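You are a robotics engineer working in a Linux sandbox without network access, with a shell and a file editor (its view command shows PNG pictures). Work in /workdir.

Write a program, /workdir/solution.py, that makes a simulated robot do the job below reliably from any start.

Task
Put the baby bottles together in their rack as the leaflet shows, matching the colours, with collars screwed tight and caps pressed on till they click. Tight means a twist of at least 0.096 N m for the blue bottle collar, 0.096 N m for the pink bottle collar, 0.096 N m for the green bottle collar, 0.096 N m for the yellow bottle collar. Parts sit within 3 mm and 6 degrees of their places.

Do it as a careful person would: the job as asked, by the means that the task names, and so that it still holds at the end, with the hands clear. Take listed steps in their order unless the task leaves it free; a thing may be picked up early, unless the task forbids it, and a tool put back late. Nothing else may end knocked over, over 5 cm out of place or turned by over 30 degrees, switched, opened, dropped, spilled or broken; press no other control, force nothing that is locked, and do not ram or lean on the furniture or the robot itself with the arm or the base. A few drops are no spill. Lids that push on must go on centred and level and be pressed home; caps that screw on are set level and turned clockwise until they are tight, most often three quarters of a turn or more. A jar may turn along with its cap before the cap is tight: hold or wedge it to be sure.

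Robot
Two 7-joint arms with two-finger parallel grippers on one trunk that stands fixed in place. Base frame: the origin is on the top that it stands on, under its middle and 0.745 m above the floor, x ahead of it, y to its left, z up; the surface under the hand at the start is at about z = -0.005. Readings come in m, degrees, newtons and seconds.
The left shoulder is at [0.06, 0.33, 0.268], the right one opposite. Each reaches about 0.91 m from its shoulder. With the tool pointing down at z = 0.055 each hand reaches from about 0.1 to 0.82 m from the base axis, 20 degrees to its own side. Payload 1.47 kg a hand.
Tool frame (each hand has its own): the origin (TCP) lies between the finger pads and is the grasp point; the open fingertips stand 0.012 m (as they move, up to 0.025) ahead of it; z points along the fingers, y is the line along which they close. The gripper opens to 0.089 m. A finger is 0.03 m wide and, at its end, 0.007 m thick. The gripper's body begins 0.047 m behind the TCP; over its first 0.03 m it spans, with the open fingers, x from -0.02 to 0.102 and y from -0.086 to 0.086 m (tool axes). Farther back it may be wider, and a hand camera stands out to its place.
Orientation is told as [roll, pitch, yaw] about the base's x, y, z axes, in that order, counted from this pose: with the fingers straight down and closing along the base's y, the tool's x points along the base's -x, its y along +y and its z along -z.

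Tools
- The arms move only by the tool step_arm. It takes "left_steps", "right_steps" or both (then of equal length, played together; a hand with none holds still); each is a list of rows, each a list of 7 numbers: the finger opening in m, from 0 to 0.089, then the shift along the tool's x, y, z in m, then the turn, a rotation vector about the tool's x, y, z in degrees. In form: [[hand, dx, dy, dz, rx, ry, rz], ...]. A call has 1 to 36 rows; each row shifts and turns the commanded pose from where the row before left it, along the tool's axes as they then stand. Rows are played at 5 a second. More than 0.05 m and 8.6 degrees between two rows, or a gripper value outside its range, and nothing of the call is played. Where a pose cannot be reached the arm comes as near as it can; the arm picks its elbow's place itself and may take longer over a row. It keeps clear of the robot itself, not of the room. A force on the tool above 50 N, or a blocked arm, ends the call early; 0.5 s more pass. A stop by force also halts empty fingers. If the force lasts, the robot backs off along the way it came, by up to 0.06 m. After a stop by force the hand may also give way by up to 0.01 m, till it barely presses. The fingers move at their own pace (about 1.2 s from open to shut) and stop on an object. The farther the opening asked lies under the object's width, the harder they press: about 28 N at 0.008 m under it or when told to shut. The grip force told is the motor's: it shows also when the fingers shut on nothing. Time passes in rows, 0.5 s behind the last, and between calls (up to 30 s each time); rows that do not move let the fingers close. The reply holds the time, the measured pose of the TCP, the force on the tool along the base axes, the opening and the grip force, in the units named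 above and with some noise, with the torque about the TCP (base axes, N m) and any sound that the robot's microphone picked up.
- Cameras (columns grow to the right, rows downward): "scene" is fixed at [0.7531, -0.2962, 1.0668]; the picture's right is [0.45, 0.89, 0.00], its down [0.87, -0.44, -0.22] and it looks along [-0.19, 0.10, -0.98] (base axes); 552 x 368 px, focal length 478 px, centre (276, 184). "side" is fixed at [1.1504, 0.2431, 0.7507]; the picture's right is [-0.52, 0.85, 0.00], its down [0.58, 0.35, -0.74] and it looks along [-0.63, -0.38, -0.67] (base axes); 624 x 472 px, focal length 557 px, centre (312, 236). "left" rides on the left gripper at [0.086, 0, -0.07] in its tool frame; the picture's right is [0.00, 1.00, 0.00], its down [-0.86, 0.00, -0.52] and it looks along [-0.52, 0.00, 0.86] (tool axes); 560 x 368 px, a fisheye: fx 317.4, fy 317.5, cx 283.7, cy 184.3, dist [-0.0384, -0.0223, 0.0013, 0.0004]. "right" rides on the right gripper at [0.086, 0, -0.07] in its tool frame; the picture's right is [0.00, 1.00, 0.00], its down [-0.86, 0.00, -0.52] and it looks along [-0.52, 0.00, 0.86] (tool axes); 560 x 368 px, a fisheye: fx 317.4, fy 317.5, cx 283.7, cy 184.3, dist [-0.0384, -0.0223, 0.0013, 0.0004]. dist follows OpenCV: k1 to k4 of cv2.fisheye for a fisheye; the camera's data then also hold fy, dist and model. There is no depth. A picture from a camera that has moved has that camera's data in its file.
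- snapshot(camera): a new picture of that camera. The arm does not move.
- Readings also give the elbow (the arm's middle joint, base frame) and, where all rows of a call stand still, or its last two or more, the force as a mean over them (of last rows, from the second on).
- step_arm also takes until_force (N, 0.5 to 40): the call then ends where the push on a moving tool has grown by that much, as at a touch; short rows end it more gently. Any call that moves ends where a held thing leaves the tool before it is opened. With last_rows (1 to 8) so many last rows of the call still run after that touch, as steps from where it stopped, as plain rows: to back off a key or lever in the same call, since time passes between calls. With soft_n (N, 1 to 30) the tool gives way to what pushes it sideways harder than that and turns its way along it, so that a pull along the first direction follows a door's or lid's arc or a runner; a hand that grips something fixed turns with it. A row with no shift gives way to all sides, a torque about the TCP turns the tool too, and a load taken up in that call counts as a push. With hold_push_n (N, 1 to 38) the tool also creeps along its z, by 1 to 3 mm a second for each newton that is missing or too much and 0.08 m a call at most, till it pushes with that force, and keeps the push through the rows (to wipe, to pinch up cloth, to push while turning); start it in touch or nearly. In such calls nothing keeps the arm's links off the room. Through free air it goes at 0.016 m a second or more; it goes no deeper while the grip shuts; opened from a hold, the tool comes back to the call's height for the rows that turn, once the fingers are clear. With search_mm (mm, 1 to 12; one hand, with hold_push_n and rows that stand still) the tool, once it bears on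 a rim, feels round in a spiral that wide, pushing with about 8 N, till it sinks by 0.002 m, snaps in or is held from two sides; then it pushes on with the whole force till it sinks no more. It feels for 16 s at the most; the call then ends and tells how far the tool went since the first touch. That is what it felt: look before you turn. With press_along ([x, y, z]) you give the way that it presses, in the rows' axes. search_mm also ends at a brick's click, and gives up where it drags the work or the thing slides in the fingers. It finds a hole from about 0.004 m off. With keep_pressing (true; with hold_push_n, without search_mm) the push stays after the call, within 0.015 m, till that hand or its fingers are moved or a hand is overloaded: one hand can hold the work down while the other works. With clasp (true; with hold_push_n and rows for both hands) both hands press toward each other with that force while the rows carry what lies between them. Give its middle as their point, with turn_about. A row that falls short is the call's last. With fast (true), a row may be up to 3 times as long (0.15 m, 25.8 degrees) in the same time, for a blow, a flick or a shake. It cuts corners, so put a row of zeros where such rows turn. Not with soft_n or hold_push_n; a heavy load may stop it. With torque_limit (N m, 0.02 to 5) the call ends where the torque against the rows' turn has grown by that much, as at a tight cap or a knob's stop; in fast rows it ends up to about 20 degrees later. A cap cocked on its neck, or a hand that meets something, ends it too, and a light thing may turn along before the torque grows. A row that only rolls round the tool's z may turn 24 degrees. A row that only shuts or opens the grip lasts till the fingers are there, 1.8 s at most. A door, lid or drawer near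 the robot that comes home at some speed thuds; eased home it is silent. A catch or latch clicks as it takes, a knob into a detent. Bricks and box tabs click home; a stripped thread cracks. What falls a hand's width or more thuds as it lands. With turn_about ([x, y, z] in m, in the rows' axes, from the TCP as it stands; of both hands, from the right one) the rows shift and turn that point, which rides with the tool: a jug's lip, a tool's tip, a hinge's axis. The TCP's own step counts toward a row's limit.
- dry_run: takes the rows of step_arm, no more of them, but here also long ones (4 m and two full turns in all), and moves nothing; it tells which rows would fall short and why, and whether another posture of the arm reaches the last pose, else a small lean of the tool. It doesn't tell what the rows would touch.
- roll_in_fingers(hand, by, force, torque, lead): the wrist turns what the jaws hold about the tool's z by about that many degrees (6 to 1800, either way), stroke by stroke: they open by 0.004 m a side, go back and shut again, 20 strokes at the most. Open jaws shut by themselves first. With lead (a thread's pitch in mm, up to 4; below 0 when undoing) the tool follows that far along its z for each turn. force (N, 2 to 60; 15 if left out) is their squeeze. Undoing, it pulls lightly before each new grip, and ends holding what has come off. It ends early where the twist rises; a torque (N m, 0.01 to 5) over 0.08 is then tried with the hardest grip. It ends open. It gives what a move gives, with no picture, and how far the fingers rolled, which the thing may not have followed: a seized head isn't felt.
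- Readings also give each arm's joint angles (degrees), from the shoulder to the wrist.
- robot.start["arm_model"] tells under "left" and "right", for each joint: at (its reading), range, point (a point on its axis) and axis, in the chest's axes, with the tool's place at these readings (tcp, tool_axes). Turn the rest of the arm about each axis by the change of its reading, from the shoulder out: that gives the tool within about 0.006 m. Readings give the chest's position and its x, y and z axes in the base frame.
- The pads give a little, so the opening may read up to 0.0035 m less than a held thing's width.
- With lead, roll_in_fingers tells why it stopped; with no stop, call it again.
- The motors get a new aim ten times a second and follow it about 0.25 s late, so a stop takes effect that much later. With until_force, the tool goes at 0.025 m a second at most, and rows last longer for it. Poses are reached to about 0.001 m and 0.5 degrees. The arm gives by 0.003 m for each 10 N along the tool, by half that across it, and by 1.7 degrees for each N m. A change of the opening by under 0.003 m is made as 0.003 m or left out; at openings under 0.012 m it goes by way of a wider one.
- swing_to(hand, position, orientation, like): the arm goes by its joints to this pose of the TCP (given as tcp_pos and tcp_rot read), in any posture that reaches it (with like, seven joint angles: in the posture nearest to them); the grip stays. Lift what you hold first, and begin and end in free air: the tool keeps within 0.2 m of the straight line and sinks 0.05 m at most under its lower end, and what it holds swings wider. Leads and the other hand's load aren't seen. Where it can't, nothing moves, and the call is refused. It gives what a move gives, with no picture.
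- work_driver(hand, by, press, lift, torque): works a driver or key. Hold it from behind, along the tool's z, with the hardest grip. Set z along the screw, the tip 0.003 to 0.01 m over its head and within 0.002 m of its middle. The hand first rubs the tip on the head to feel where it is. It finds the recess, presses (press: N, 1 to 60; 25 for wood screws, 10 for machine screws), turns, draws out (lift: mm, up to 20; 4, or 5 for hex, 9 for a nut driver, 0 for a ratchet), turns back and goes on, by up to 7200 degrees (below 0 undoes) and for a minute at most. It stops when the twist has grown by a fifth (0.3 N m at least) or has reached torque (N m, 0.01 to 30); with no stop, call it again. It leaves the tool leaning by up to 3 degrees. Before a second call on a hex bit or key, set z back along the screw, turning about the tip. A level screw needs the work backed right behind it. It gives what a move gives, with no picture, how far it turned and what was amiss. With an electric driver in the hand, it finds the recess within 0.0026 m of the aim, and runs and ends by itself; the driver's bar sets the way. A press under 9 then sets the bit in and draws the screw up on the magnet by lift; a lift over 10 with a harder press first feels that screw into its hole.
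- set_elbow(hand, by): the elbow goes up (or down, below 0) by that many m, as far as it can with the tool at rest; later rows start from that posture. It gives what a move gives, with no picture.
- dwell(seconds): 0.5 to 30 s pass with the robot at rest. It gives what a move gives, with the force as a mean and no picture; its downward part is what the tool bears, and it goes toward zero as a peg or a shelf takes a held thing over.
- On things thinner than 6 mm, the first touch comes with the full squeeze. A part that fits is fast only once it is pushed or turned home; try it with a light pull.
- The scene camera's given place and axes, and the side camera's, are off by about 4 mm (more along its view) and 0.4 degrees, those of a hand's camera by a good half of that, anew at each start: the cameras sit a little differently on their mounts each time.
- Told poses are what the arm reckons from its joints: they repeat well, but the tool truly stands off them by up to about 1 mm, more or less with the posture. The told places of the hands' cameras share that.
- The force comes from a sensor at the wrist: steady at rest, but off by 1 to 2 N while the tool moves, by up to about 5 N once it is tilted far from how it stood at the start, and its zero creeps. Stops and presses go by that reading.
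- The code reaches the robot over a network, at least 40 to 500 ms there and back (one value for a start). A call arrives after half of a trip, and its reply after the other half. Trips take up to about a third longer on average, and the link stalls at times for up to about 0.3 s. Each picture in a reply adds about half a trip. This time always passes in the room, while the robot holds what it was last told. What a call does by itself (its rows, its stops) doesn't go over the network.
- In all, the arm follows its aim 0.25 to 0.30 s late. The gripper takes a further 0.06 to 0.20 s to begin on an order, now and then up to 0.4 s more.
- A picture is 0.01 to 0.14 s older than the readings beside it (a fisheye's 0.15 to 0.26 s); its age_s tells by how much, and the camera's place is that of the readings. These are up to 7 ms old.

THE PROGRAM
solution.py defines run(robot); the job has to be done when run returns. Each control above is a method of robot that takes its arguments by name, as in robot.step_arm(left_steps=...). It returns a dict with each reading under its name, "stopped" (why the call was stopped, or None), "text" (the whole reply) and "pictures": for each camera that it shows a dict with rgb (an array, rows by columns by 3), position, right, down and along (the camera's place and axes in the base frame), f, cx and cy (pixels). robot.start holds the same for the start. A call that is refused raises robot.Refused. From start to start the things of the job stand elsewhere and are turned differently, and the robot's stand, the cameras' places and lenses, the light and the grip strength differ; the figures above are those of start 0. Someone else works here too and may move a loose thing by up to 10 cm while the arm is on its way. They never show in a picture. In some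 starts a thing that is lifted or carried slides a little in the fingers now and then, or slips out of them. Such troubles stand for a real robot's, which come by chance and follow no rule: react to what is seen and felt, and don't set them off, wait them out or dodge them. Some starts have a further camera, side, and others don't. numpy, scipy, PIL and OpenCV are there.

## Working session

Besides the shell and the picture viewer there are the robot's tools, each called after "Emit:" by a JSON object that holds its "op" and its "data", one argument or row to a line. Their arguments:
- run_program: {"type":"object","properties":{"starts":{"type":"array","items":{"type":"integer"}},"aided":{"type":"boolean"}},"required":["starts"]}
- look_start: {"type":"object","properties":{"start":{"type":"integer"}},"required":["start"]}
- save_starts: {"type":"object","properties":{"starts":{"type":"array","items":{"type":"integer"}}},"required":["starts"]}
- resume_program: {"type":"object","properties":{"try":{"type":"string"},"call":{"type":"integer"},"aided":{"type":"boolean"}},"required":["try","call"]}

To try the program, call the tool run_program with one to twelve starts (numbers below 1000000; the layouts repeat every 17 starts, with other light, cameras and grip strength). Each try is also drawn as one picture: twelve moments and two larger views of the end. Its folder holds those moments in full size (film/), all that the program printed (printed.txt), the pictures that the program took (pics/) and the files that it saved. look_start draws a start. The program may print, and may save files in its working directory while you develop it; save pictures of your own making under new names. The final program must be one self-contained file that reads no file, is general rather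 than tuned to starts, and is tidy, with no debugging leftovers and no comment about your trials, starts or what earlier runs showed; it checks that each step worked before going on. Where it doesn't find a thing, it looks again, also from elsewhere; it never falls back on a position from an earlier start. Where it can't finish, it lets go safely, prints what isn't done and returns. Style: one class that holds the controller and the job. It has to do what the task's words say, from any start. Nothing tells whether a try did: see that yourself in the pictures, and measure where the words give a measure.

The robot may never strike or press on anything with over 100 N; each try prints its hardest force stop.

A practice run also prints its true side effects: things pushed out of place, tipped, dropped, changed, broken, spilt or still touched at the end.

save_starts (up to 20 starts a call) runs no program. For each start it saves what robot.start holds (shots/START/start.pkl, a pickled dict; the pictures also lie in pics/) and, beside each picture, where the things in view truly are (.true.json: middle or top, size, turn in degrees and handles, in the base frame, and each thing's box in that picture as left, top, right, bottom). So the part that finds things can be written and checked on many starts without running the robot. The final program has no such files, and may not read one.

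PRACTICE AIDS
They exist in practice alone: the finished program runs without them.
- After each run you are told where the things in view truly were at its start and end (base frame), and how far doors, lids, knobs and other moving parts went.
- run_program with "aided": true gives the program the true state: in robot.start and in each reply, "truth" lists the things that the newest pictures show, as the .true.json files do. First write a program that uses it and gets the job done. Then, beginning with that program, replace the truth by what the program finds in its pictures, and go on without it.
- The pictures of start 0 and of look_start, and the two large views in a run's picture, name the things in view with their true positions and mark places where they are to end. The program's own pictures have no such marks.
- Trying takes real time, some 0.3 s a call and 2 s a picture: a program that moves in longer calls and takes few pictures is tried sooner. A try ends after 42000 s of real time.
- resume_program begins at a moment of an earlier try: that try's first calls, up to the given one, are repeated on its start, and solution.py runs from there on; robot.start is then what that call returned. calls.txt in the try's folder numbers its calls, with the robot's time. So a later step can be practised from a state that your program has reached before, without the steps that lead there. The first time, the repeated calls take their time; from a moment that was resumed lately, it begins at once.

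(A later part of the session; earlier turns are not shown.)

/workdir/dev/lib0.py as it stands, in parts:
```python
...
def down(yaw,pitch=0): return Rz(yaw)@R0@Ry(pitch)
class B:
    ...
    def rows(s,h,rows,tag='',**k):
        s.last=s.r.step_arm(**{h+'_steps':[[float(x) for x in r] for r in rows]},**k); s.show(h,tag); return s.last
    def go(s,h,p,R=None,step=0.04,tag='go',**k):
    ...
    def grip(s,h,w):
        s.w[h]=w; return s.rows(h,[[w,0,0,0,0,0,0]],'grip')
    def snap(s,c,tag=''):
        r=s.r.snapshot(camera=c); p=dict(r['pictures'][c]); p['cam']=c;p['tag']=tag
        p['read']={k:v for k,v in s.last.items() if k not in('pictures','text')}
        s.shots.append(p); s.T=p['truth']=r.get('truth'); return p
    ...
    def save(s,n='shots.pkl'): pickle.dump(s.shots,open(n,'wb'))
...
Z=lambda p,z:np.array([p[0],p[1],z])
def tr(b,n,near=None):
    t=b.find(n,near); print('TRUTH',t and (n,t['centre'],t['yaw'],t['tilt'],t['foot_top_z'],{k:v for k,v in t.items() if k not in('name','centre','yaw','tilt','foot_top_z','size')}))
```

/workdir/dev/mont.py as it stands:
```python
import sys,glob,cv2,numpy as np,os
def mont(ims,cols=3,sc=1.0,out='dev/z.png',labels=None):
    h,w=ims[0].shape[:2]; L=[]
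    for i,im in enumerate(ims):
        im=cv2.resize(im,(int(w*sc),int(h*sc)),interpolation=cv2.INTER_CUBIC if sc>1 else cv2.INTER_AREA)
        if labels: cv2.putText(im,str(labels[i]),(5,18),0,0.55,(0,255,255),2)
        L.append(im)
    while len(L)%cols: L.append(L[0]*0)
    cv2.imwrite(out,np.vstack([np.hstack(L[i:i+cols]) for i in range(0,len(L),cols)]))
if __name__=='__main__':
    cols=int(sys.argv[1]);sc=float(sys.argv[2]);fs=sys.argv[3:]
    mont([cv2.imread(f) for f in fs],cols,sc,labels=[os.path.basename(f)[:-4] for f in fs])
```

```bash
cd /workdir; R=$(ls -d runs/* | tail -1); sed -E 's/\[[^]]*\] (None|stopp)/\1/' $R/printed.txt | cut -c1-330  | sed -z 's/\n   rel/ rel/g' | head -75; tail -2 $R/calls.txt
```

```text
grip t 129.6 right [0.5209, -0.0745, 0.1161] [-0.1, -0.2, -64.7] F [0.1, 0.0, 0.0] T [0.01, 0.02, -0.01] w 0.0556 0.1 None []
 t 130.9 right [0.5207, -0.075, 0.128] [-0.1, -0.2, -64.8] F [0.1, 0.2, -0.2] T [-0.02, 0.02, -0.01] w 0.0556 0.1 None []
grip t 132.4 right [0.5208, -0.0749, 0.128] [-0.1, -0.2, -64.7] F [0.3, 0.2, 0.1] T [-0.02, 0.04, -0.01] w 0.0468 28.2 None []
grip t 133.5 right [0.5208, -0.075, 0.1279] [-0.1, -0.2, -64.7] F [0.1, 0.3, -0.2] T [-0.03, 0.03, -0.01] w 0.0497 0.0 None []
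 t 134.4 right [0.5208, -0.0751, 0.129] [-0.1, -0.2, -64.8] F [0.2, 0.3, -0.1] T [-0.04, 0.04, -0.01] w 0.0497 0.1 None []
grip t 135.9 right [0.5208, -0.0751, 0.1291] [-0.1, -0.2, -64.8] F [0.2, 0.2, 0.2] T [-0.03, 0.04, -0.01] w 0.0468 28.2 None []
grip t 137.0 right [0.5208, -0.0752, 0.129] [-0.1, -0.2, -64.8] F [0.2, 0.3, -0.2] T [-0.04, 0.04, -0.01] w 0.0497 0.0 None []
 t 138.0 right [0.5209, -0.075, 0.1302] [-0.1, -0.2, -64.8] F [0.3, 0.2, 0.0] T [-0.02, 0.05, -0.01] w 0.0497 0.0 None []
grip t 139.5 right [0.5212, -0.0746, 0.1342] [0.0, -0.3, -64.7] F [-1.0, -0.5, 5.1] T [-0.04, 0.07, 0.0] w 0.0403 26.9 None []
grip t 141.2 right [0.5211, -0.0747, 0.1342] [-0.1, -0.2, -64.8] F [0.1, 0.1, 0.0] T [-0.01, 0.03, -0.01] w 0.0504 0.0 None []
 t 142.1 right [0.5199, -0.0747, 0.1322] [-0.1, -0.2, -64.8] F [0.2, 0.4, 0.0] T [-0.05, 0.04, 0.0] w 0.0504 0.0 None []
grip t 143.6 right [0.5207, -0.0748, 0.1343] [0.0, -0.2, -64.8] F [0.0, 0.1, 3.7] T [-0.04, 0.08, 0.0] w 0.0403 25.7 None []
grip t 144.8 right [0.5209, -0.0746, 0.1328] [0.0, -0.2, -64.8] F [0.3, 0.3, 0.8] T [-0.04, 0.07, 0.0] w 0.0504 0.4 None []
 t 145.9 right [0.5203, -0.0748, 0.1338] [0.0, -0.2, -64.8] F [0.1, 0.3, 0.0] T [-0.04, 0.02, 0.0] w 0.0504 0.1 None []
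grip t 147.4 right [0.5205, -0.0748, 0.1344] [0.0, -0.2, -64.8] F [0.2, 0.3, 1.8] T [-0.06, 0.07, 0.0] w 0.0403 24.8 None []
grip t 148.9 right [0.5203, -0.0748, 0.1337] [0.0, -0.2, -64.8] F [0.1, 0.2, 0.0] T [-0.03, 0.03, 0.0] w 0.0504 0.1 None []
 t 149.8 right [0.5203, -0.0748, 0.1347] [0.0, -0.2, -64.8] F [0.2, 0.2, 0.1] T [-0.02, 0.04, 0.0] w 0.0504 0.0 None []
grip t 151.3 right [0.5204, -0.0748, 0.1348] [0.0, -0.2, -64.8] F [0.2, 0.3, 0.2] T [-0.03, 0.04, 0.0] w 0.0403 25.4 None []
grip t 152.4 right [0.5204, -0.0748, 0.1348] [0.0, -0.2, -64.8] F [0.1, 0.3, -0.1] T [-0.04, 0.03, 0.0] w 0.0504 0.0 None []
 t 153.3 right [0.5205, -0.0748, 0.137] [0.0, -0.2, -64.8] F [0.2, 0.4, -0.3] T [-0.05, 0.04, -0.01] w 0.0504 0.0 None []
grip t 154.8 right [0.5206, -0.0748, 0.137] [0.0, -0.2, -64.8] F [0.2, 0.4, -0.1] T [-0.04, 0.03, 0.0] w 0.0403 24.7 None []
grip t 156.1 right [0.5206, -0.0748, 0.1369] [-0.1, -0.2, -64.8] F [0.2, 0.2, -0.2] T [-0.03, 0.03, 0.0] w 0.0504 0.1 None []
 t 157.0 right [0.5208, -0.0747, 0.1379] [0.0, -0.2, -64.8] F [0.1, 0.3, -0.2] T [-0.04, 0.02, -0.01] w 0.0504 0.1 None []
 t 157.9 right [0.5207, -0.0746, 0.1357] [0.0, -0.2, -64.8] F [0.3, 0.1, -0.1] T [0.0, 0.04, 0.0] w 0.0504 0.0 None []
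grip t 159.2 right [0.5207, -0.0748, 0.1349] [0.0, -0.2, -64.8] F [0.5, 0.0, 0.1] T [0.02, 0.07, 0.0] w 0.0403 25.0 None []
8 t 162.1 right [0.5211, -0.0744, 0.1346] [0.0, -0.1, -70.7] F [-0.7, -0.9, 7.9] T [-0.11, 0.18, 0.01] w 0.0403 24.7 None [] rel 258.0 27.0 [0.522, -0.074, 0.107]
8 t 163.4 right [0.5213, -0.0744, 0.1347] [0.0, 0.0, -76.8] F [-1.7, -0.9, 8.4] T [-0.07, 0.24, 0.02] w 0.0403 24.7 None [] rel 252.0 27.0 [0.522, -0.074, 0.107]
8 t 164.7 right [0.5211, -0.0744, 0.1346] [0.2, 0.0, -82.7] F [-1.3, -0.8, 8.2] T [-0.08, 0.17, 0.03] w 0.0403 25.0 None [] rel 247.0 26.0 [0.522, -0.074, 0.107]
8 t 166.0 right [0.5214, -0.074, 0.1346] [0.0, 0.0, -88.8] F [-2.2, -1.1, 8.6] T [-0.08, 0.23, 0.05] w 0.0403 25.1 None [] rel 243.0 24.0 [0.522, -0.074, 0.107]
8 t 167.3 right [0.5212, -0.0741, 0.1346] [0.0, -0.2, -94.8] F [-1.1, 0.2, 6.7] T [-0.07, 0.12, 0.09] w 0.0403 25.3 None [] rel 239.0 22.0 [0.522, -0.074, 0.107]
8 t 168.6 right [0.5209, -0.0741, 0.1346] [0.1, -0.1, -100.8] F [-2.0, -1.1, 7.1] T [-0.07, 0.14, 0.08] w 0.0403 24.9 None [] rel 235.0 20.0 [0.522, -0.074, 0.107]
undo t 171.3 right [0.5226, -0.0727, 0.1341] [0.0, 0.1, -99.9] F [-6.7, -3.2, 24.5] T [-0.1, 0.46, -0.04] w 0.0403 25.1 None [] rel 236.0 20.0 [0.523, -0.073, 0.107]
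undo t 172.4 right [0.5226, -0.0727, 0.134] [-0.1, 0.0, -99.1] F [-5.7, -3.1, 23.8] T [-0.08, 0.5, -0.06] w 0.0403 25.7 None [] rel 235.0 21.0 [0.523, -0.073, 0.107]
undo t 173.5 right [0.5229, -0.0728, 0.1339] [-0.2, 0.1, -98.3] F [-6.4, -3.3, 25.8] T [-0.11, 0.53, -0.09] w 0.0403 24.4 None [] rel 236.0 21.0 [0.523, -0.073, 0.107]
undo t 174.6 right [0.5229, -0.0725, 0.1338] [-0.1, 0.0, -97.0] F [-6.4, -3.4, 25.2] T [-0.14, 0.6, 0.05] w 0.0403 25.2 None [] rel 236.0 22.0 [0.523, -0.073, 0.107]
undo t 175.8 right [0.5226, -0.0727, 0.1338] [0.0, 0.0, -96.1] F [-6.2, -2.6, 24.3] T [-0.05, 0.62, -0.1] w 0.0403 25.2 None [] rel 236.0 23.0 [0.523, -0.073, 0.107]
undo t 176.9 right [0.523, -0.0729, 0.1338] [-0.2, 0.3, -95.4] F [-6.1, -2.9, 24.4] T [-0.12, 0.55, -0.07] w 0.0403 25.4 None [] rel 235.0 24.0 [0.524, -0.073, 0.107]
undo t 178.0 right [0.5231, -0.0727, 0.1338] [-0.1, 0.2, -94.1] F [-6.3, -2.8, 25.9] T [-0.15, 0.66, -0.1] w 0.0403 25.1 None [] rel 235.0 25.0 [0.524, -0.073, 0.107]
undo t 179.1 right [0.5231, -0.0727, 0.1338] [-0.1, 0.3, -93.0] F [-4.9, -2.5, 23.8] T [-0.18, 0.51, -0.11] w 0.0403 25.3 None [] rel 236.0 25.0 [0.524, -0.073, 0.107]
12 t 182.0 right [0.5223, -0.0728, 0.1339] [0.1, 0.0, -98.6] F [-1.1, -0.6, 10.8] T [-0.03, 0.19, 0.05] w 0.0403 24.7 None [] rel 233.0 23.0 [0.523, -0.073, 0.107]
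12 t 183.3 right [0.522, -0.0729, 0.1339] [0.2, 0.0, -104.7] F [-1.8, -0.8, 12.5] T [-0.01, 0.28, 0.05] w 0.0403 24.8 None [] rel 230.0 20.0 [0.523, -0.073, 0.107]
12 t 184.6 right [0.5221, -0.073, 0.1338] [0.1, 0.1, -110.5] F [-3.1, -0.9, 13.0] T [-0.07, 0.3, 0.06] w 0.0403 24.5 None [] rel 227.0 17.0 [0.523, -0.073, 0.107]
12 t 185.8 right [0.5218, -0.0729, 0.1338] [0.0, 0.2, -116.7] F [-1.8, 0.4, 12.0] T [-0.02, 0.27, 0.08] w 0.0403 25.2 None [] rel 227.0 11.0 [0.522, -0.073, 0.107]
12 t 187.1 right [0.5217, -0.0732, 0.1338] [-0.1, 0.3, -122.7] F [-2.6, 0.1, 12.4] T [-0.04, 0.25, 0.1] w 0.0403 25.2 None [] rel 226.0 6.0 [0.522, -0.073, 0.107]
12 t 188.4 right [0.5215, -0.0725, 0.1339] [-0.1, 0.1, -128.5] F [-2.5, -0.1, 11.0] T [-0.06, 0.21, 0.08] w 0.0403 25.4 None [] rel 226.0 0.0 [0.522, -0.073, 0.107]
undo t 191.1 right [0.5234, -0.0716, 0.1337] [0.1, 0.4, -127.9] F [-5.1, -2.2, 24.8] T [-0.05, 0.43, 0.03] w 0.0403 24.5 None [] rel 226.0 1.0 [0.524, -0.072, 0.107]
undo t 192.2 right [0.524, -0.0724, 0.1334] [0.0, 0.5, -127.0] F [-3.4, -2.4, 24.1] T [-0.09, 0.31, 0.01] w 0.0403 25.2 None [] rel 225.0 2.0 [0.524, -0.072, 0.107]
undo t 193.3 right [0.5241, -0.0724, 0.1334] [0.2, 0.6, -126.2] F [-3.7, -2.4, 24.4] T [-0.02, 0.44, -0.03] w 0.0403 25.2 None [] rel 225.0 3.0 [0.525, -0.072, 0.107]
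undo t 194.4 right [0.5243, -0.0721, 0.1333] [0.2, 0.3, -125.0] F [-2.9, -1.7, 24.3] T [-0.02, 0.42, -0.09] w 0.0403 24.8 None [] rel 226.0 3.0 [0.525, -0.072, 0.107]
undo t 195.5 right [0.5244, -0.0724, 0.1334] [0.1, 0.5, -124.3] F [-4.4, -1.9, 25.8] T [0.03, 0.45, -0.11] w 0.0403 25.1 None [] rel 226.0 4.0 [0.525, -0.072, 0.107]
undo t 196.6 right [0.5243, -0.0725, 0.1334] [0.1, 0.7, -123.2] F [-4.4, -1.8, 24.3] T [-0.03, 0.45, -0.1] w 0.0403 25.3 None [] rel 226.0 5.0 [0.525, -0.072, 0.107]
undo t 197.7 right [0.5244, -0.0722, 0.1333] [0.2, 0.3, -122.1] F [-4.1, -1.5, 24.5] T [0.03, 0.5, -0.1] w 0.0403 24.9 None [] rel 226.0 6.0 [0.525, -0.072, 0.107]
undo t 198.8 right [0.5245, -0.0722, 0.1333] [0.1, 0.5, -121.2] F [-4.5, -1.9, 25.2] T [-0.03, 0.45, -0.1] w 0.0403 25.3 None [] rel 227.0 6.0 [0.525, -0.072, 0.107]
16 t 201.7 right [0.5232, -0.0727, 0.1335] [0.2, 0.3, -126.5] F [-1.6, 0.0, 16.0] T [-0.05, 0.16, 0.06] w 0.0403 24.5 None [] rel 226.0 2.0 [0.524, -0.073, 0.107]
16 t 203.0 right [0.5231, -0.0724, 0.1335] [-0.1, 0.2, -132.5] F [-2.1, -0.6, 15.1] T [-0.03, 0.15, 0.11] w 0.0403 24.8 None [] rel 226.0 -4.0 [0.523, -0.073, 0.107]
16 t 204.5 right [0.5222, -0.0725, 0.1337] [0.0, 0.4, -138.5] F [-1.7, -0.6, 14.3] T [-0.08, 0.1, 0.06] w 0.0403 24.9 None [] rel 226.0 -10.0 [0.523, -0.073, 0.107]
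16 t 205.8 right [0.5225, -0.0722, 0.1337] [0.0, 0.2, -144.5] F [-3.9, -0.7, 17.1] T [0.06, 0.32, 0.1] w 0.0403 25.0 None [] rel 226.0 -16.0 [0.523, -0.072, 0.107]
16 t 207.1 right [0.522, -0.0721, 0.1337] [0.1, 0.3, -150.3] F [-2.7, -0.5, 14.8] T [0.02, 0.2, 0.08] w 0.0403 24.2 None [] rel 226.0 -22.0 [0.523, -0.072, 0.107]
16 t 208.4 right [0.5227, -0.072, 0.1336] [-0.1, 0.3, -156.6] F [-3.3, -0.3, 16.2] T [-0.09, 0.14, 0.16] w 0.0403 25.1 None [] rel 226.0 -28.0 [0.523, -0.072, 0.107]
undo t 211.1 right [0.5243, -0.0719, 0.1337] [0.1, 0.5, -155.9] F [-4.8, -2.1, 25.4] T [-0.17, 0.23, -0.02] w 0.0403 24.7 None [] rel 225.0 -27.0 [0.525, -0.072, 0.107]
undo t 212.2 right [0.5246, -0.0723, 0.1335] [0.0, 0.6, -155.0] F [-4.4, -2.2, 25.1] T [-0.15, 0.23, 0.01] w 0.0403 24.8 None [] rel 225.0 -26.0 [0.525, -0.072, 0.107]
undo t 213.3 right [0.525, -0.0724, 0.1334] [0.0, 0.8, -154.2] F [-3.9, -2.4, 26.0] T [-0.16, 0.31, -0.03] w 0.0403 24.9 None [] rel 226.0 -26.0 [0.525, -0.072, 0.107]
undo t 214.5 right [0.5255, -0.0724, 0.1333] [0.1, 0.7, -153.0] F [-2.7, -2.0, 25.3] T [-0.13, 0.23, 0.0] w 0.0403 25.1 None [] rel 225.0 -24.0 [0.526, -0.072, 0.107]
undo t 215.6 right [0.5253, -0.0724, 0.1333] [0.2, 0.9, -152.3] F [-4.2, -2.8, 25.1] T [-0.17, 0.23, -0.12] w 0.0403 25.2 None [] rel 226.0 -24.0 [0.526, -0.072, 0.107]
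undo t 216.7 right [0.5252, -0.0724, 0.1333] [0.2, 0.9, -151.2] F [-4.3, -2.5, 25.0] T [-0.2, 0.21, -0.12] w 0.0403 25.0 None [] rel 226.0 -23.0 [0.526, -0.072, 0.107]
undo t 217.9 right [0.5252, -0.0723, 0.1333] [0.2, 0.9, -150.2] F [-4.0, -2.4, 24.9] T [-0.18, 0.23, -0.13] w 0.0403 25.2 None [] rel 226.0 -22.0 [0.526, -0.072, 0.107]
undo t 219.0 right [0.5251, -0.0724, 0.1333] [0.2, 1.0, -149.3] F [-3.9, -2.0, 24.6] T [-0.16, 0.23, -0.09] w 0.0403 25.6 None [] rel 227.0 -22.0 [0.526, -0.072, 0.107]
22 t 221.8 right [0.5248, -0.0719, 0.1333] [0.2, 0.9, -154.4] F [-3.0, -2.0, 22.9] T [-0.16, 0.18, 0.1] w 0.0403 25.1 None [] rel 226.0 -26.0 [0.525, -0.072, 0.107]
22 t 223.1 right [0.5241, -0.0724, 0.1335] [0.1, 0.9, -160.4] F [-2.3, -1.0, 22.2] T [-0.16, 0.17, 0.21] w 0.0403 24.8 None [] rel 226.0 -32.0 [0.525, -0.072, 0.107]
22 t 224.4 right [0.524, -0.0722, 0.1335] [0.2, 0.7, -166.5] F [-4.1, -2.1, 21.9] T [-0.14, 0.18, 0.17] w 0.0403 25.0 None [] rel 226.0 -38.0 [0.524, -0.072, 0.107]
22 t 225.7 right [0.5235, -0.0724, 0.1336] [0.0, 0.7, -172.6] F [-4.1, -1.7, 21.8] T [-0.15, 0.18, 0.18] w 0.0403 25.0 None [] rel 226.0 -44.0 [0.524, -0.072, 0.107]
22 t 227.1 right [0.5235, -0.0724, 0.1336] [0.1, 0.7, -178.4] F [-3.8, -2.3, 22.8] T [-0.2, 0.2, 0.23] w 0.0403 25.2 None [] rel 226.0 -50.0 [0.524, -0.072, 0.107]
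22 t 228.4 right [0.5236, -0.0722, 0.1336] [0.1, 0.7, 175.6] F [-3.1, -1.0, 21.4] T [-0.21, 0.21, 0.21] w 0.0403 24.9 None [] rel 226.0 -56.0 [0.524, -0.072, 0.107]
undo t 231.1 right [0.5247, -0.0727, 0.1333] [0.0, 0.5, 175.8] F [-3.1, -1.5, 24.3] T [-0.32, 0.17, -0.05] w 0.0403 25.1 None [] rel 226.0 -56.0 [0.525, -0.072, 0.107]
undo t 232.2 right [0.5249, -0.0724, 0.1333] [0.1, 0.7, 177.0] F [-3.3, -1.6, 24.5] T [-0.25, 0.18, -0.06] w 0.0403 25.2 None [] rel 226.0 -55.0 [0.525, -0.072, 0.107]
178 237.7 s step_arm
179 238.8 s step_arm
```

```bash
cd /workdir; cat dev/lib0.py - > solution.py <<'E'
def run(robot):
    b=B(robot); L='left';Rr='right'
    def T():
        b.T=b.last['truth'];tr(b,'green bottle cap')
    H=np.array([0.5235,-0.0722])
    u=np.array([np.cos(1.315),np.sin(1.315)])
    b.grip(Rr,0.06)
    b.go(Rr,Z(H,0.2)); b.go(Rr,Z(H,0.2),down(165))
    b.go(L,Z(H+u*0.1,0.12),down(255,-60));b.snap(L);b.snap(Rr);tr(b,'green bottle collar')
    b.go(L,Z(H+u*0.17,0.12),down(255,-60));b.snap(L)
    c=np.array([0.5635,-0.4757])
    b.go(Rr,Z(c,0.2));b.go(Rr,Z(c,0.1));b.snap(Rr); b.cmd={}
    b.w[Rr]=0.07; b.go(Rr,Z(c,0.037)); b.grip(Rr,0.038);b.snap(Rr);T()
    b.go(Rr,Z(c,0.2));b.go(Rr,Z(H,0.2));b.snap(Rr);b.snap(L);T()
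    b.go(Rr,Z(H,0.13),until_force=2.5);T();b.snap(L)
    for f in (3,6,9,12,15):
        b.rows(Rr,[[0.038,0,0,0,0,0,0]]*5,hold_push_n=f);T()
    b.grip(Rr,0.06);T(); b.cmd={}
    b.go(Rr,Z(H,0.2));b.snap(Rr);b.snap(L);b.grip(Rr,0.0)
    b.go(Rr,Z(H,0.16),until_force=3);T()
    for f in (10,15,20,25,30,38):
        b.rows(Rr,[[0.0,0,0,0,0,0,0]]*5,hold_push_n=f);T()
    b.go(Rr,Z(H,0.22));b.grip(Rr,0.08);b.snap(Rr);b.snap(L);T()
    b.save()
E
```

```text
(no output)
```

Emit:
{"op": "resume_program", "data": {
  "try": "011_start0",
  "call": 171,
  "aided": true
}}

```text
start 0: the program ran to its end; ended at 283 s after 41 calls; force stops 0; side effects: none; picture: runs/012_start0/film.png
truly, at the start (base frame, m): blue baby bottle middle [0.398, -0.36, 0.054], turned -20.0 degrees; bottle teat middle [0.649, -0.471, 0.016], turned -109.0 degrees; pink baby bottle middle [0.729, 0.12, 0.054], turned 67.0 degrees; bottle teat middle [0.624, -0.151, 0.025], turned -141.0 degrees; green baby bottle middle [0.61, 0.101, 0.054], turned 37.0 degrees; bottle teat middle [0.634, -0.075, 0.025], turned -163.0 degrees; yellow baby bottle middle [0.707, -0.321, 0.045], turned -22.0 degrees; bottle teat middle [0.718, -0.241, 0.016], turned 175.0 degrees; blue bottle collar middle [0.679, -0.008, 0.014], turned 168.0 degrees; blue bottle cap middle [0.391, -0.465, 0.023], turned -25.0 degrees; pink bottle collar middle [0.398, -0.201, 0.014], turned -152.0 degrees; pink bottle cap middle [0.389, 0.225, 0.016], turned 108.0 degrees; green bottle collar middle [0.573, -0.246, 0.014], turned -99.0 degrees; green bottle cap middle [0.563, -0.476, 0.025], turned -19.0 degrees; yellow bottle collar middle [0.781, -0.02, 0.005], turned -142.0 degrees; yellow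 bottle cap middle [0.749, -0.102, 0.016], turned 97.0 degrees
truly, at the end (base frame, m): blue baby bottle middle [0.399, -0.359, 0.054], turned -20.0 degrees; bottle teat middle [0.649, -0.471, 0.016], turned -109.0 degrees; pink baby bottle middle [0.73, 0.121, 0.054], turned 67.0 degrees; bottle teat middle [0.625, -0.15, 0.025], turned -141.0 degrees; green baby bottle middle [0.526, -0.072, 0.059], turned -56.0 degrees; bottle teat middle [0.527, -0.073, 0.125], turned 95.0 degrees; yellow baby bottle middle [0.707, -0.321, 0.045], turned -22.0 degrees; bottle teat middle [0.718, -0.241, 0.016], turned 175.0 degrees; blue bottle collar middle [0.68, -0.008, 0.014], turned 168.0 degrees; blue bottle cap middle [0.391, -0.465, 0.023], turned -26.0 degrees; pink bottle collar middle [0.399, -0.2, 0.014], turned -152.0 degrees; pink bottle cap middle [0.389, 0.225, 0.016], turned 108.0 degrees; green bottle collar middle [0.526, -0.072, 0.107], turned 170.0 degrees; green bottle cap middle [0.526, -0.072, 0.132], turned -19.0 degrees; yellow bottle collar middle [0.781, -0.02, 0.005], turned -142.0 degrees; yellow bottle cap middle [0.749, -0.102, 0.016], turned 97.0 degrees
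ht [0.5214, -0.0719, 0.1897] [0.0, -0.7, 164.7] F [0.0, 0.2, -0.1] T [-0.02, 0.01, -0.01] w 0.0 22.8 [20.2, 13.6, 9.6, 106.5, -2.0, 60.6, 45.9] None []
go[ 0.5235 -0.0722  0.16  ] t 268.9 right [0.5213, -0.0721, 0.1776] [0.0, -0.7, 164.7] F [0.0, 0.1, 0.7] T [-0.02, 0.01, -0.01] w 0.0 22.0 [20.3, 14.4, 9.5, 107.6, -2.2, 58.8, 46.0] stopped in row 1 (right hand): the force on the tool changed by as much as was asked; the commanded pose now lies on the row's line, as far along as the tool got []
TRUTH ('green bottle cap', [0.524, -0.072, 0.133], -18.0, 0, [0.112, 0.154], {})
 t 270.6 right [0.5229, -0.0714, 0.177] [-0.3, -0.4, 164.6] F [-0.8, -1.0, 10.0] T [-0.01, 0.1, -0.01] w 0.0 22.5 [20.3, 14.4, 9.5, 107.6, -2.2, 58.3, 46.0] None []
TRUTH ('green bottle cap', [0.526, -0.071, 0.133], -18.0, 1, [0.111, 0.154], {})
 t 272.4 right [0.5237, -0.0712, 0.1765] [-0.4, -0.2, 164.6] F [-2.2, -0.9, 15.4] T [0.05, 0.1, 0.01] w 0.0 22.0 [20.3, 14.4, 9.5, 107.8, -2.3, 57.9, 46.0] None []
TRUTH ('green bottle cap', [0.527, -0.071, 0.132], -18.0, 2, [0.111, 0.154], {})
 t 274.1 right [0.5245, -0.071, 0.1763] [-0.6, -0.3, 164.7] F [-2.7, -1.8, 20.2] T [0.0, 0.26, 0.02] w 0.0 21.9 [20.2, 14.6, 9.5, 107.6, -2.1, 57.8, 45.8] None ['heard: snap']
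TRUTH ('green bottle cap', [0.527, -0.071, 0.132], -18.0, 2, [0.11, 0.154], {})
 t 275.8 right [0.5253, -0.0708, 0.1761] [-0.7, -0.3, 164.7] F [-3.5, -2.2, 25.6] T [0.0, 0.36, 0.02] w 0.0 21.8 [20.1, 14.7, 9.5, 107.6, -2.0, 57.6, 45.7] None []
TRUTH ('green bottle cap', [0.528, -0.07, 0.132], -18.0, 2, [0.11, 0.154], {})
 t 277.6 right [0.5264, -0.0701, 0.1762] [-0.8, -0.2, 164.6] F [-4.3, -3.2, 30.1] T [-0.02, 0.43, -0.01] w 0.0 21.1 [20.1, 14.8, 9.5, 107.4, -2.0, 57.6, 45.7] None []
TRUTH ('green bottle cap', [0.529, -0.07, 0.132], -18.0, 2, [0.11, 0.154], {})
 t 279.2 right [0.5273, -0.0693, 0.1763] [-1.1, -0.1, 164.6] F [-5.8, -4.4, 38.5] T [0.01, 0.55, -0.04] w 0.0 21.8 [20.1, 14.9, 9.5, 107.4, -1.9, 57.3, 45.7] None []
TRUTH ('green bottle cap', [0.53, -0.069, 0.132], -18.0, 3, [0.11, 0.154], {})
go[ 0.5235 -0.0722  0.22  ] t 280.4 right [0.517, -0.0753, 0.1926] [-0.1, -0.3, 164.6] F [0.0, 0.0, -0.4] T [0.0, 0.0, -0.01] w 0.0 22.5 [20.2, 12.2, 9.6, 108.0, -2.0, 60.2, 46.0] None []
grip t 282.5 right [0.5175, -0.0751, 0.1936] [-0.2, -0.7, 164.5] F [0.0, 0.0, -0.1] T [0.01, 0.01, -0.01] w 0.0805 0.0 [20.0, 12.4, 9.6, 107.4, -1.6, 60.7, 45.7] None []
TRUTH ('green bottle cap', [0.526, -0.072, 0.132], -19.0, 0, [0.111, 0.153], {})
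```

```bash
cd /workdir; R=$(ls -d runs/* | tail -1); sed -E 's/\[[^]]*\] (None|stopp)/\1/' $R/printed.txt | cut -c1-330  | sed -z 's/\nTRUTH/ /g' | head -75; tail -2 $R/calls.txt; python3 dev/mont.py 3 1.1 $(ls $R/pics/*.png | tail -n 12)
```

```text
grip t 230.3 right [0.5234, -0.0723, 0.1337] [0.2, 0.5, 175.3] F [-0.2, 0.4, -0.4] T [-0.05, -0.03, -0.01] w 0.0605 0.0 None []
go[ 0.5235 -0.0722  0.2   ] t 231.4 right [0.5207, -0.075, 0.1838] [0.0, 0.1, 175.3] F [-0.1, 0.3, -0.6] T [-0.04, -0.01, -0.01] w 0.0605 0.1 None []
go[ 0.5235 -0.0722  0.2   ] t 232.5 right [0.5208, -0.0752, 0.1843] [-0.2, -0.4, 164.6] F [-0.1, 0.3, -0.5] T [-0.03, -0.01, -0.01] w 0.0605 0.0 None []
go[0.5488 0.0245 0.12  ] t 234.3 left [0.5484, 0.0246, 0.1201] [0.0, -59.8, -105.2] F [-0.1, 0.3, -0.5] T [-0.09, 0.01, 0.02] w 0.0887 0.0 None []  ('green bottle collar', [0.524, -0.072, 0.107], 170.0, 0, [0.098, 0.117], {})
go[0.5665 0.0923 0.12  ] t 236.0 left [0.5661, 0.092, 0.1195] [0.1, -59.8, -105.3] F [-0.1, -0.3, -0.7] T [-0.06, 0.01, 0.0] w 0.0887 0.0 None []
go[ 0.5635 -0.4757  0.2   ] t 239.4 right [0.5588, -0.4794, 0.1827] [-0.1, -0.6, 164.6] F [-0.5, 0.1, -0.9] T [-0.01, -0.04, -0.02] w 0.0605 0.0 None []
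go[ 0.5635 -0.4757  0.1   ] t 240.7 right [0.5586, -0.4791, 0.0831] [0.1, -0.7, 164.7] F [0.1, 0.3, -0.2] T [-0.03, 0.01, -0.01] w 0.0605 0.1 None []
go[ 0.5635 -0.4757  0.037 ] t 242.1 right [0.5635, -0.4757, 0.0367] [0.1, -0.7, 164.7] F [0.3, 0.4, -0.3] T [-0.06, 0.04, 0.0] w 0.0704 0.0 None []
grip t 244.1 right [0.5632, -0.4757, 0.0368] [0.1, -0.7, 164.7] F [0.4, 0.4, 0.0] T [-0.04, 0.04, -0.01] w 0.0428 15.0 None []  ('green bottle cap', [0.564, -0.476, 0.025], -19.0, 0, [0.004, 0.046], {})
go[ 0.5635 -0.4757  0.2   ] t 246.1 right [0.5619, -0.4758, 0.1998] [0.1, -0.8, 164.7] F [-0.1, 0.2, -0.3] T [-0.02, -0.01, -0.01] w 0.0428 14.7 None []
go[ 0.5235 -0.0722  0.2   ] t 249.0 right [0.5221, -0.0723, 0.1998] [-0.1, -0.5, 164.6] F [0.3, 0.3, 0.1] T [-0.05, 0.03, 0.0] w 0.0428 14.8 None []  ('green bottle cap', [0.522, -0.072, 0.189], -19.0, 0, [0.168, 0.21], {})
go[ 0.5235 -0.0722  0.13  ] t 252.9 right [0.5227, -0.072, 0.1443] [-0.2, -0.4, 164.6] F [0.5, -0.2, 1.1] T [-0.04, 0.0, -0.01] w 0.0461 19.1 stopped in row 2 (right hand): the force on the tool changed by as much as was asked; the commanded pose now lies on the row's line, as far along as the tool got []  ('green bottle cap', [0.523, -0.072, 0.133], -19.0, 0, [0.112, 0.155], {})
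 t 255.0 right [0.5227, -0.0719, 0.1441] [-0.2, -0.4, 164.6] F [0.6, -0.5, 2.7] T [-0.09, 0.0, -0.01] w 0.0461 19.4 None []  ('green bottle cap', [0.523, -0.071, 0.133], -19.0, 0, [0.112, 0.154], {})
 t 256.7 right [0.523, -0.0721, 0.1439] [-0.2, -0.3, 164.6] F [0.0, -0.6, 6.5] T [-0.11, 0.02, -0.01] w 0.0461 19.3 None []  ('green bottle cap', [0.523, -0.072, 0.133], -19.0, 0, [0.112, 0.154], {})
 t 258.4 right [0.5235, -0.0717, 0.1436] [-0.3, -0.2, 164.6] F [-0.7, -1.1, 9.4] T [-0.15, 0.04, -0.01] w 0.0461 19.9 None []  ('green bottle cap', [0.524, -0.071, 0.133], -19.0, 0, [0.112, 0.154], {})
 t 260.1 right [0.5247, -0.0715, 0.1433] [-0.4, -0.2, 164.6] F [-0.8, -1.6, 11.9] T [-0.1, 0.06, -0.01] w 0.0461 20.2 None []  ('green bottle cap', [0.525, -0.071, 0.133], -19.0, 1, [0.111, 0.154], {})
 t 261.8 right [0.5249, -0.0716, 0.1417] [-0.3, -0.2, 164.7] F [-0.9, -2.0, 15.0] T [-0.09, 0.08, 0.0] w 0.0461 27.1 None []  ('green bottle cap', [0.525, -0.071, 0.133], -19.0, 1, [0.111, 0.154], {})
grip t 264.1 right [0.5245, -0.0716, 0.1422] [-0.3, -0.3, 164.7] F [0.0, 0.2, -0.1] T [-0.02, 0.0, -0.01] w 0.0596 0.0 None []  ('green bottle cap', [0.524, -0.072, 0.133], -18.0, 0, [0.112, 0.154], {})
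go[ 0.5235 -0.0722  0.2   ] t 265.1 right [0.5212, -0.0722, 0.1899] [0.0, -0.7, 164.6] F [0.0, 0.5, -0.3] T [-0.06, 0.0, -0.02] w 0.0596 0.1 None []
grip t 267.4 right [0.5214, -0.0719, 0.1897] [0.0, -0.7, 164.7] F [0.0, 0.2, -0.1] T [-0.02, 0.01, -0.01] w 0.0 22.8 None []
go[ 0.5235 -0.0722  0.16  ] t 268.9 right [0.5213, -0.0721, 0.1776] [0.0, -0.7, 164.7] F [0.0, 0.1, 0.7] T [-0.02, 0.01, -0.01] w 0.0 22.0 stopped in row 1 (right hand): the force on the tool changed by as much as was asked; the commanded pose now lies on the row's line, as far along as the tool got []  ('green bottle cap', [0.524, -0.072, 0.133], -18.0, 0, [0.112, 0.154], {})
 t 270.6 right [0.5229, -0.0714, 0.177] [-0.3, -0.4, 164.6] F [-0.8, -1.0, 10.0] T [-0.01, 0.1, -0.01] w 0.0 22.5 None []  ('green bottle cap', [0.526, -0.071, 0.133], -18.0, 1, [0.111, 0.154], {})
 t 272.4 right [0.5237, -0.0712, 0.1765] [-0.4, -0.2, 164.6] F [-2.2, -0.9, 15.4] T [0.05, 0.1, 0.01] w 0.0 22.0 None []  ('green bottle cap', [0.527, -0.071, 0.132], -18.0, 2, [0.111, 0.154], {})
 t 274.1 right [0.5245, -0.071, 0.1763] [-0.6, -0.3, 164.7] F [-2.7, -1.8, 20.2] T [0.0, 0.26, 0.02] w 0.0 21.9 None ['heard: snap']  ('green bottle cap', [0.527, -0.071, 0.132], -18.0, 2, [0.11, 0.154], {})
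 t 275.8 right [0.5253, -0.0708, 0.1761] [-0.7, -0.3, 164.7] F [-3.5, -2.2, 25.6] T [0.0, 0.36, 0.02] w 0.0 21.8 None []  ('green bottle cap', [0.528, -0.07, 0.132], -18.0, 2, [0.11, 0.154], {})
 t 277.6 right [0.5264, -0.0701, 0.1762] [-0.8, -0.2, 164.6] F [-4.3, -3.2, 30.1] T [-0.02, 0.43, -0.01] w 0.0 21.1 None []  ('green bottle cap', [0.529, -0.07, 0.132], -18.0, 2, [0.11, 0.154], {})
 t 279.2 right [0.5273, -0.0693, 0.1763] [-1.1, -0.1, 164.6] F [-5.8, -4.4, 38.5] T [0.01, 0.55, -0.04] w 0.0 21.8 None []  ('green bottle cap', [0.53, -0.069, 0.132], -18.0, 3, [0.11, 0.154], {})
go[ 0.5235 -0.0722  0.22  ] t 280.4 right [0.517, -0.0753, 0.1926] [-0.1, -0.3, 164.6] F [0.0, 0.0, -0.4] T [0.0, 0.0, -0.01] w 0.0 22.5 None []
grip t 282.5 right [0.5175, -0.0751, 0.1936] [-0.2, -0.7, 164.5] F [0.0, 0.0, -0.1] T [0.01, 0.01, -0.01] w 0.0805 0.0 None []  ('green bottle cap', [0.526, -0.072, 0.132], -19.0, 0, [0.111, 0.153], {})
211 282.6 s snapshot
212 282.9 s snapshot
```

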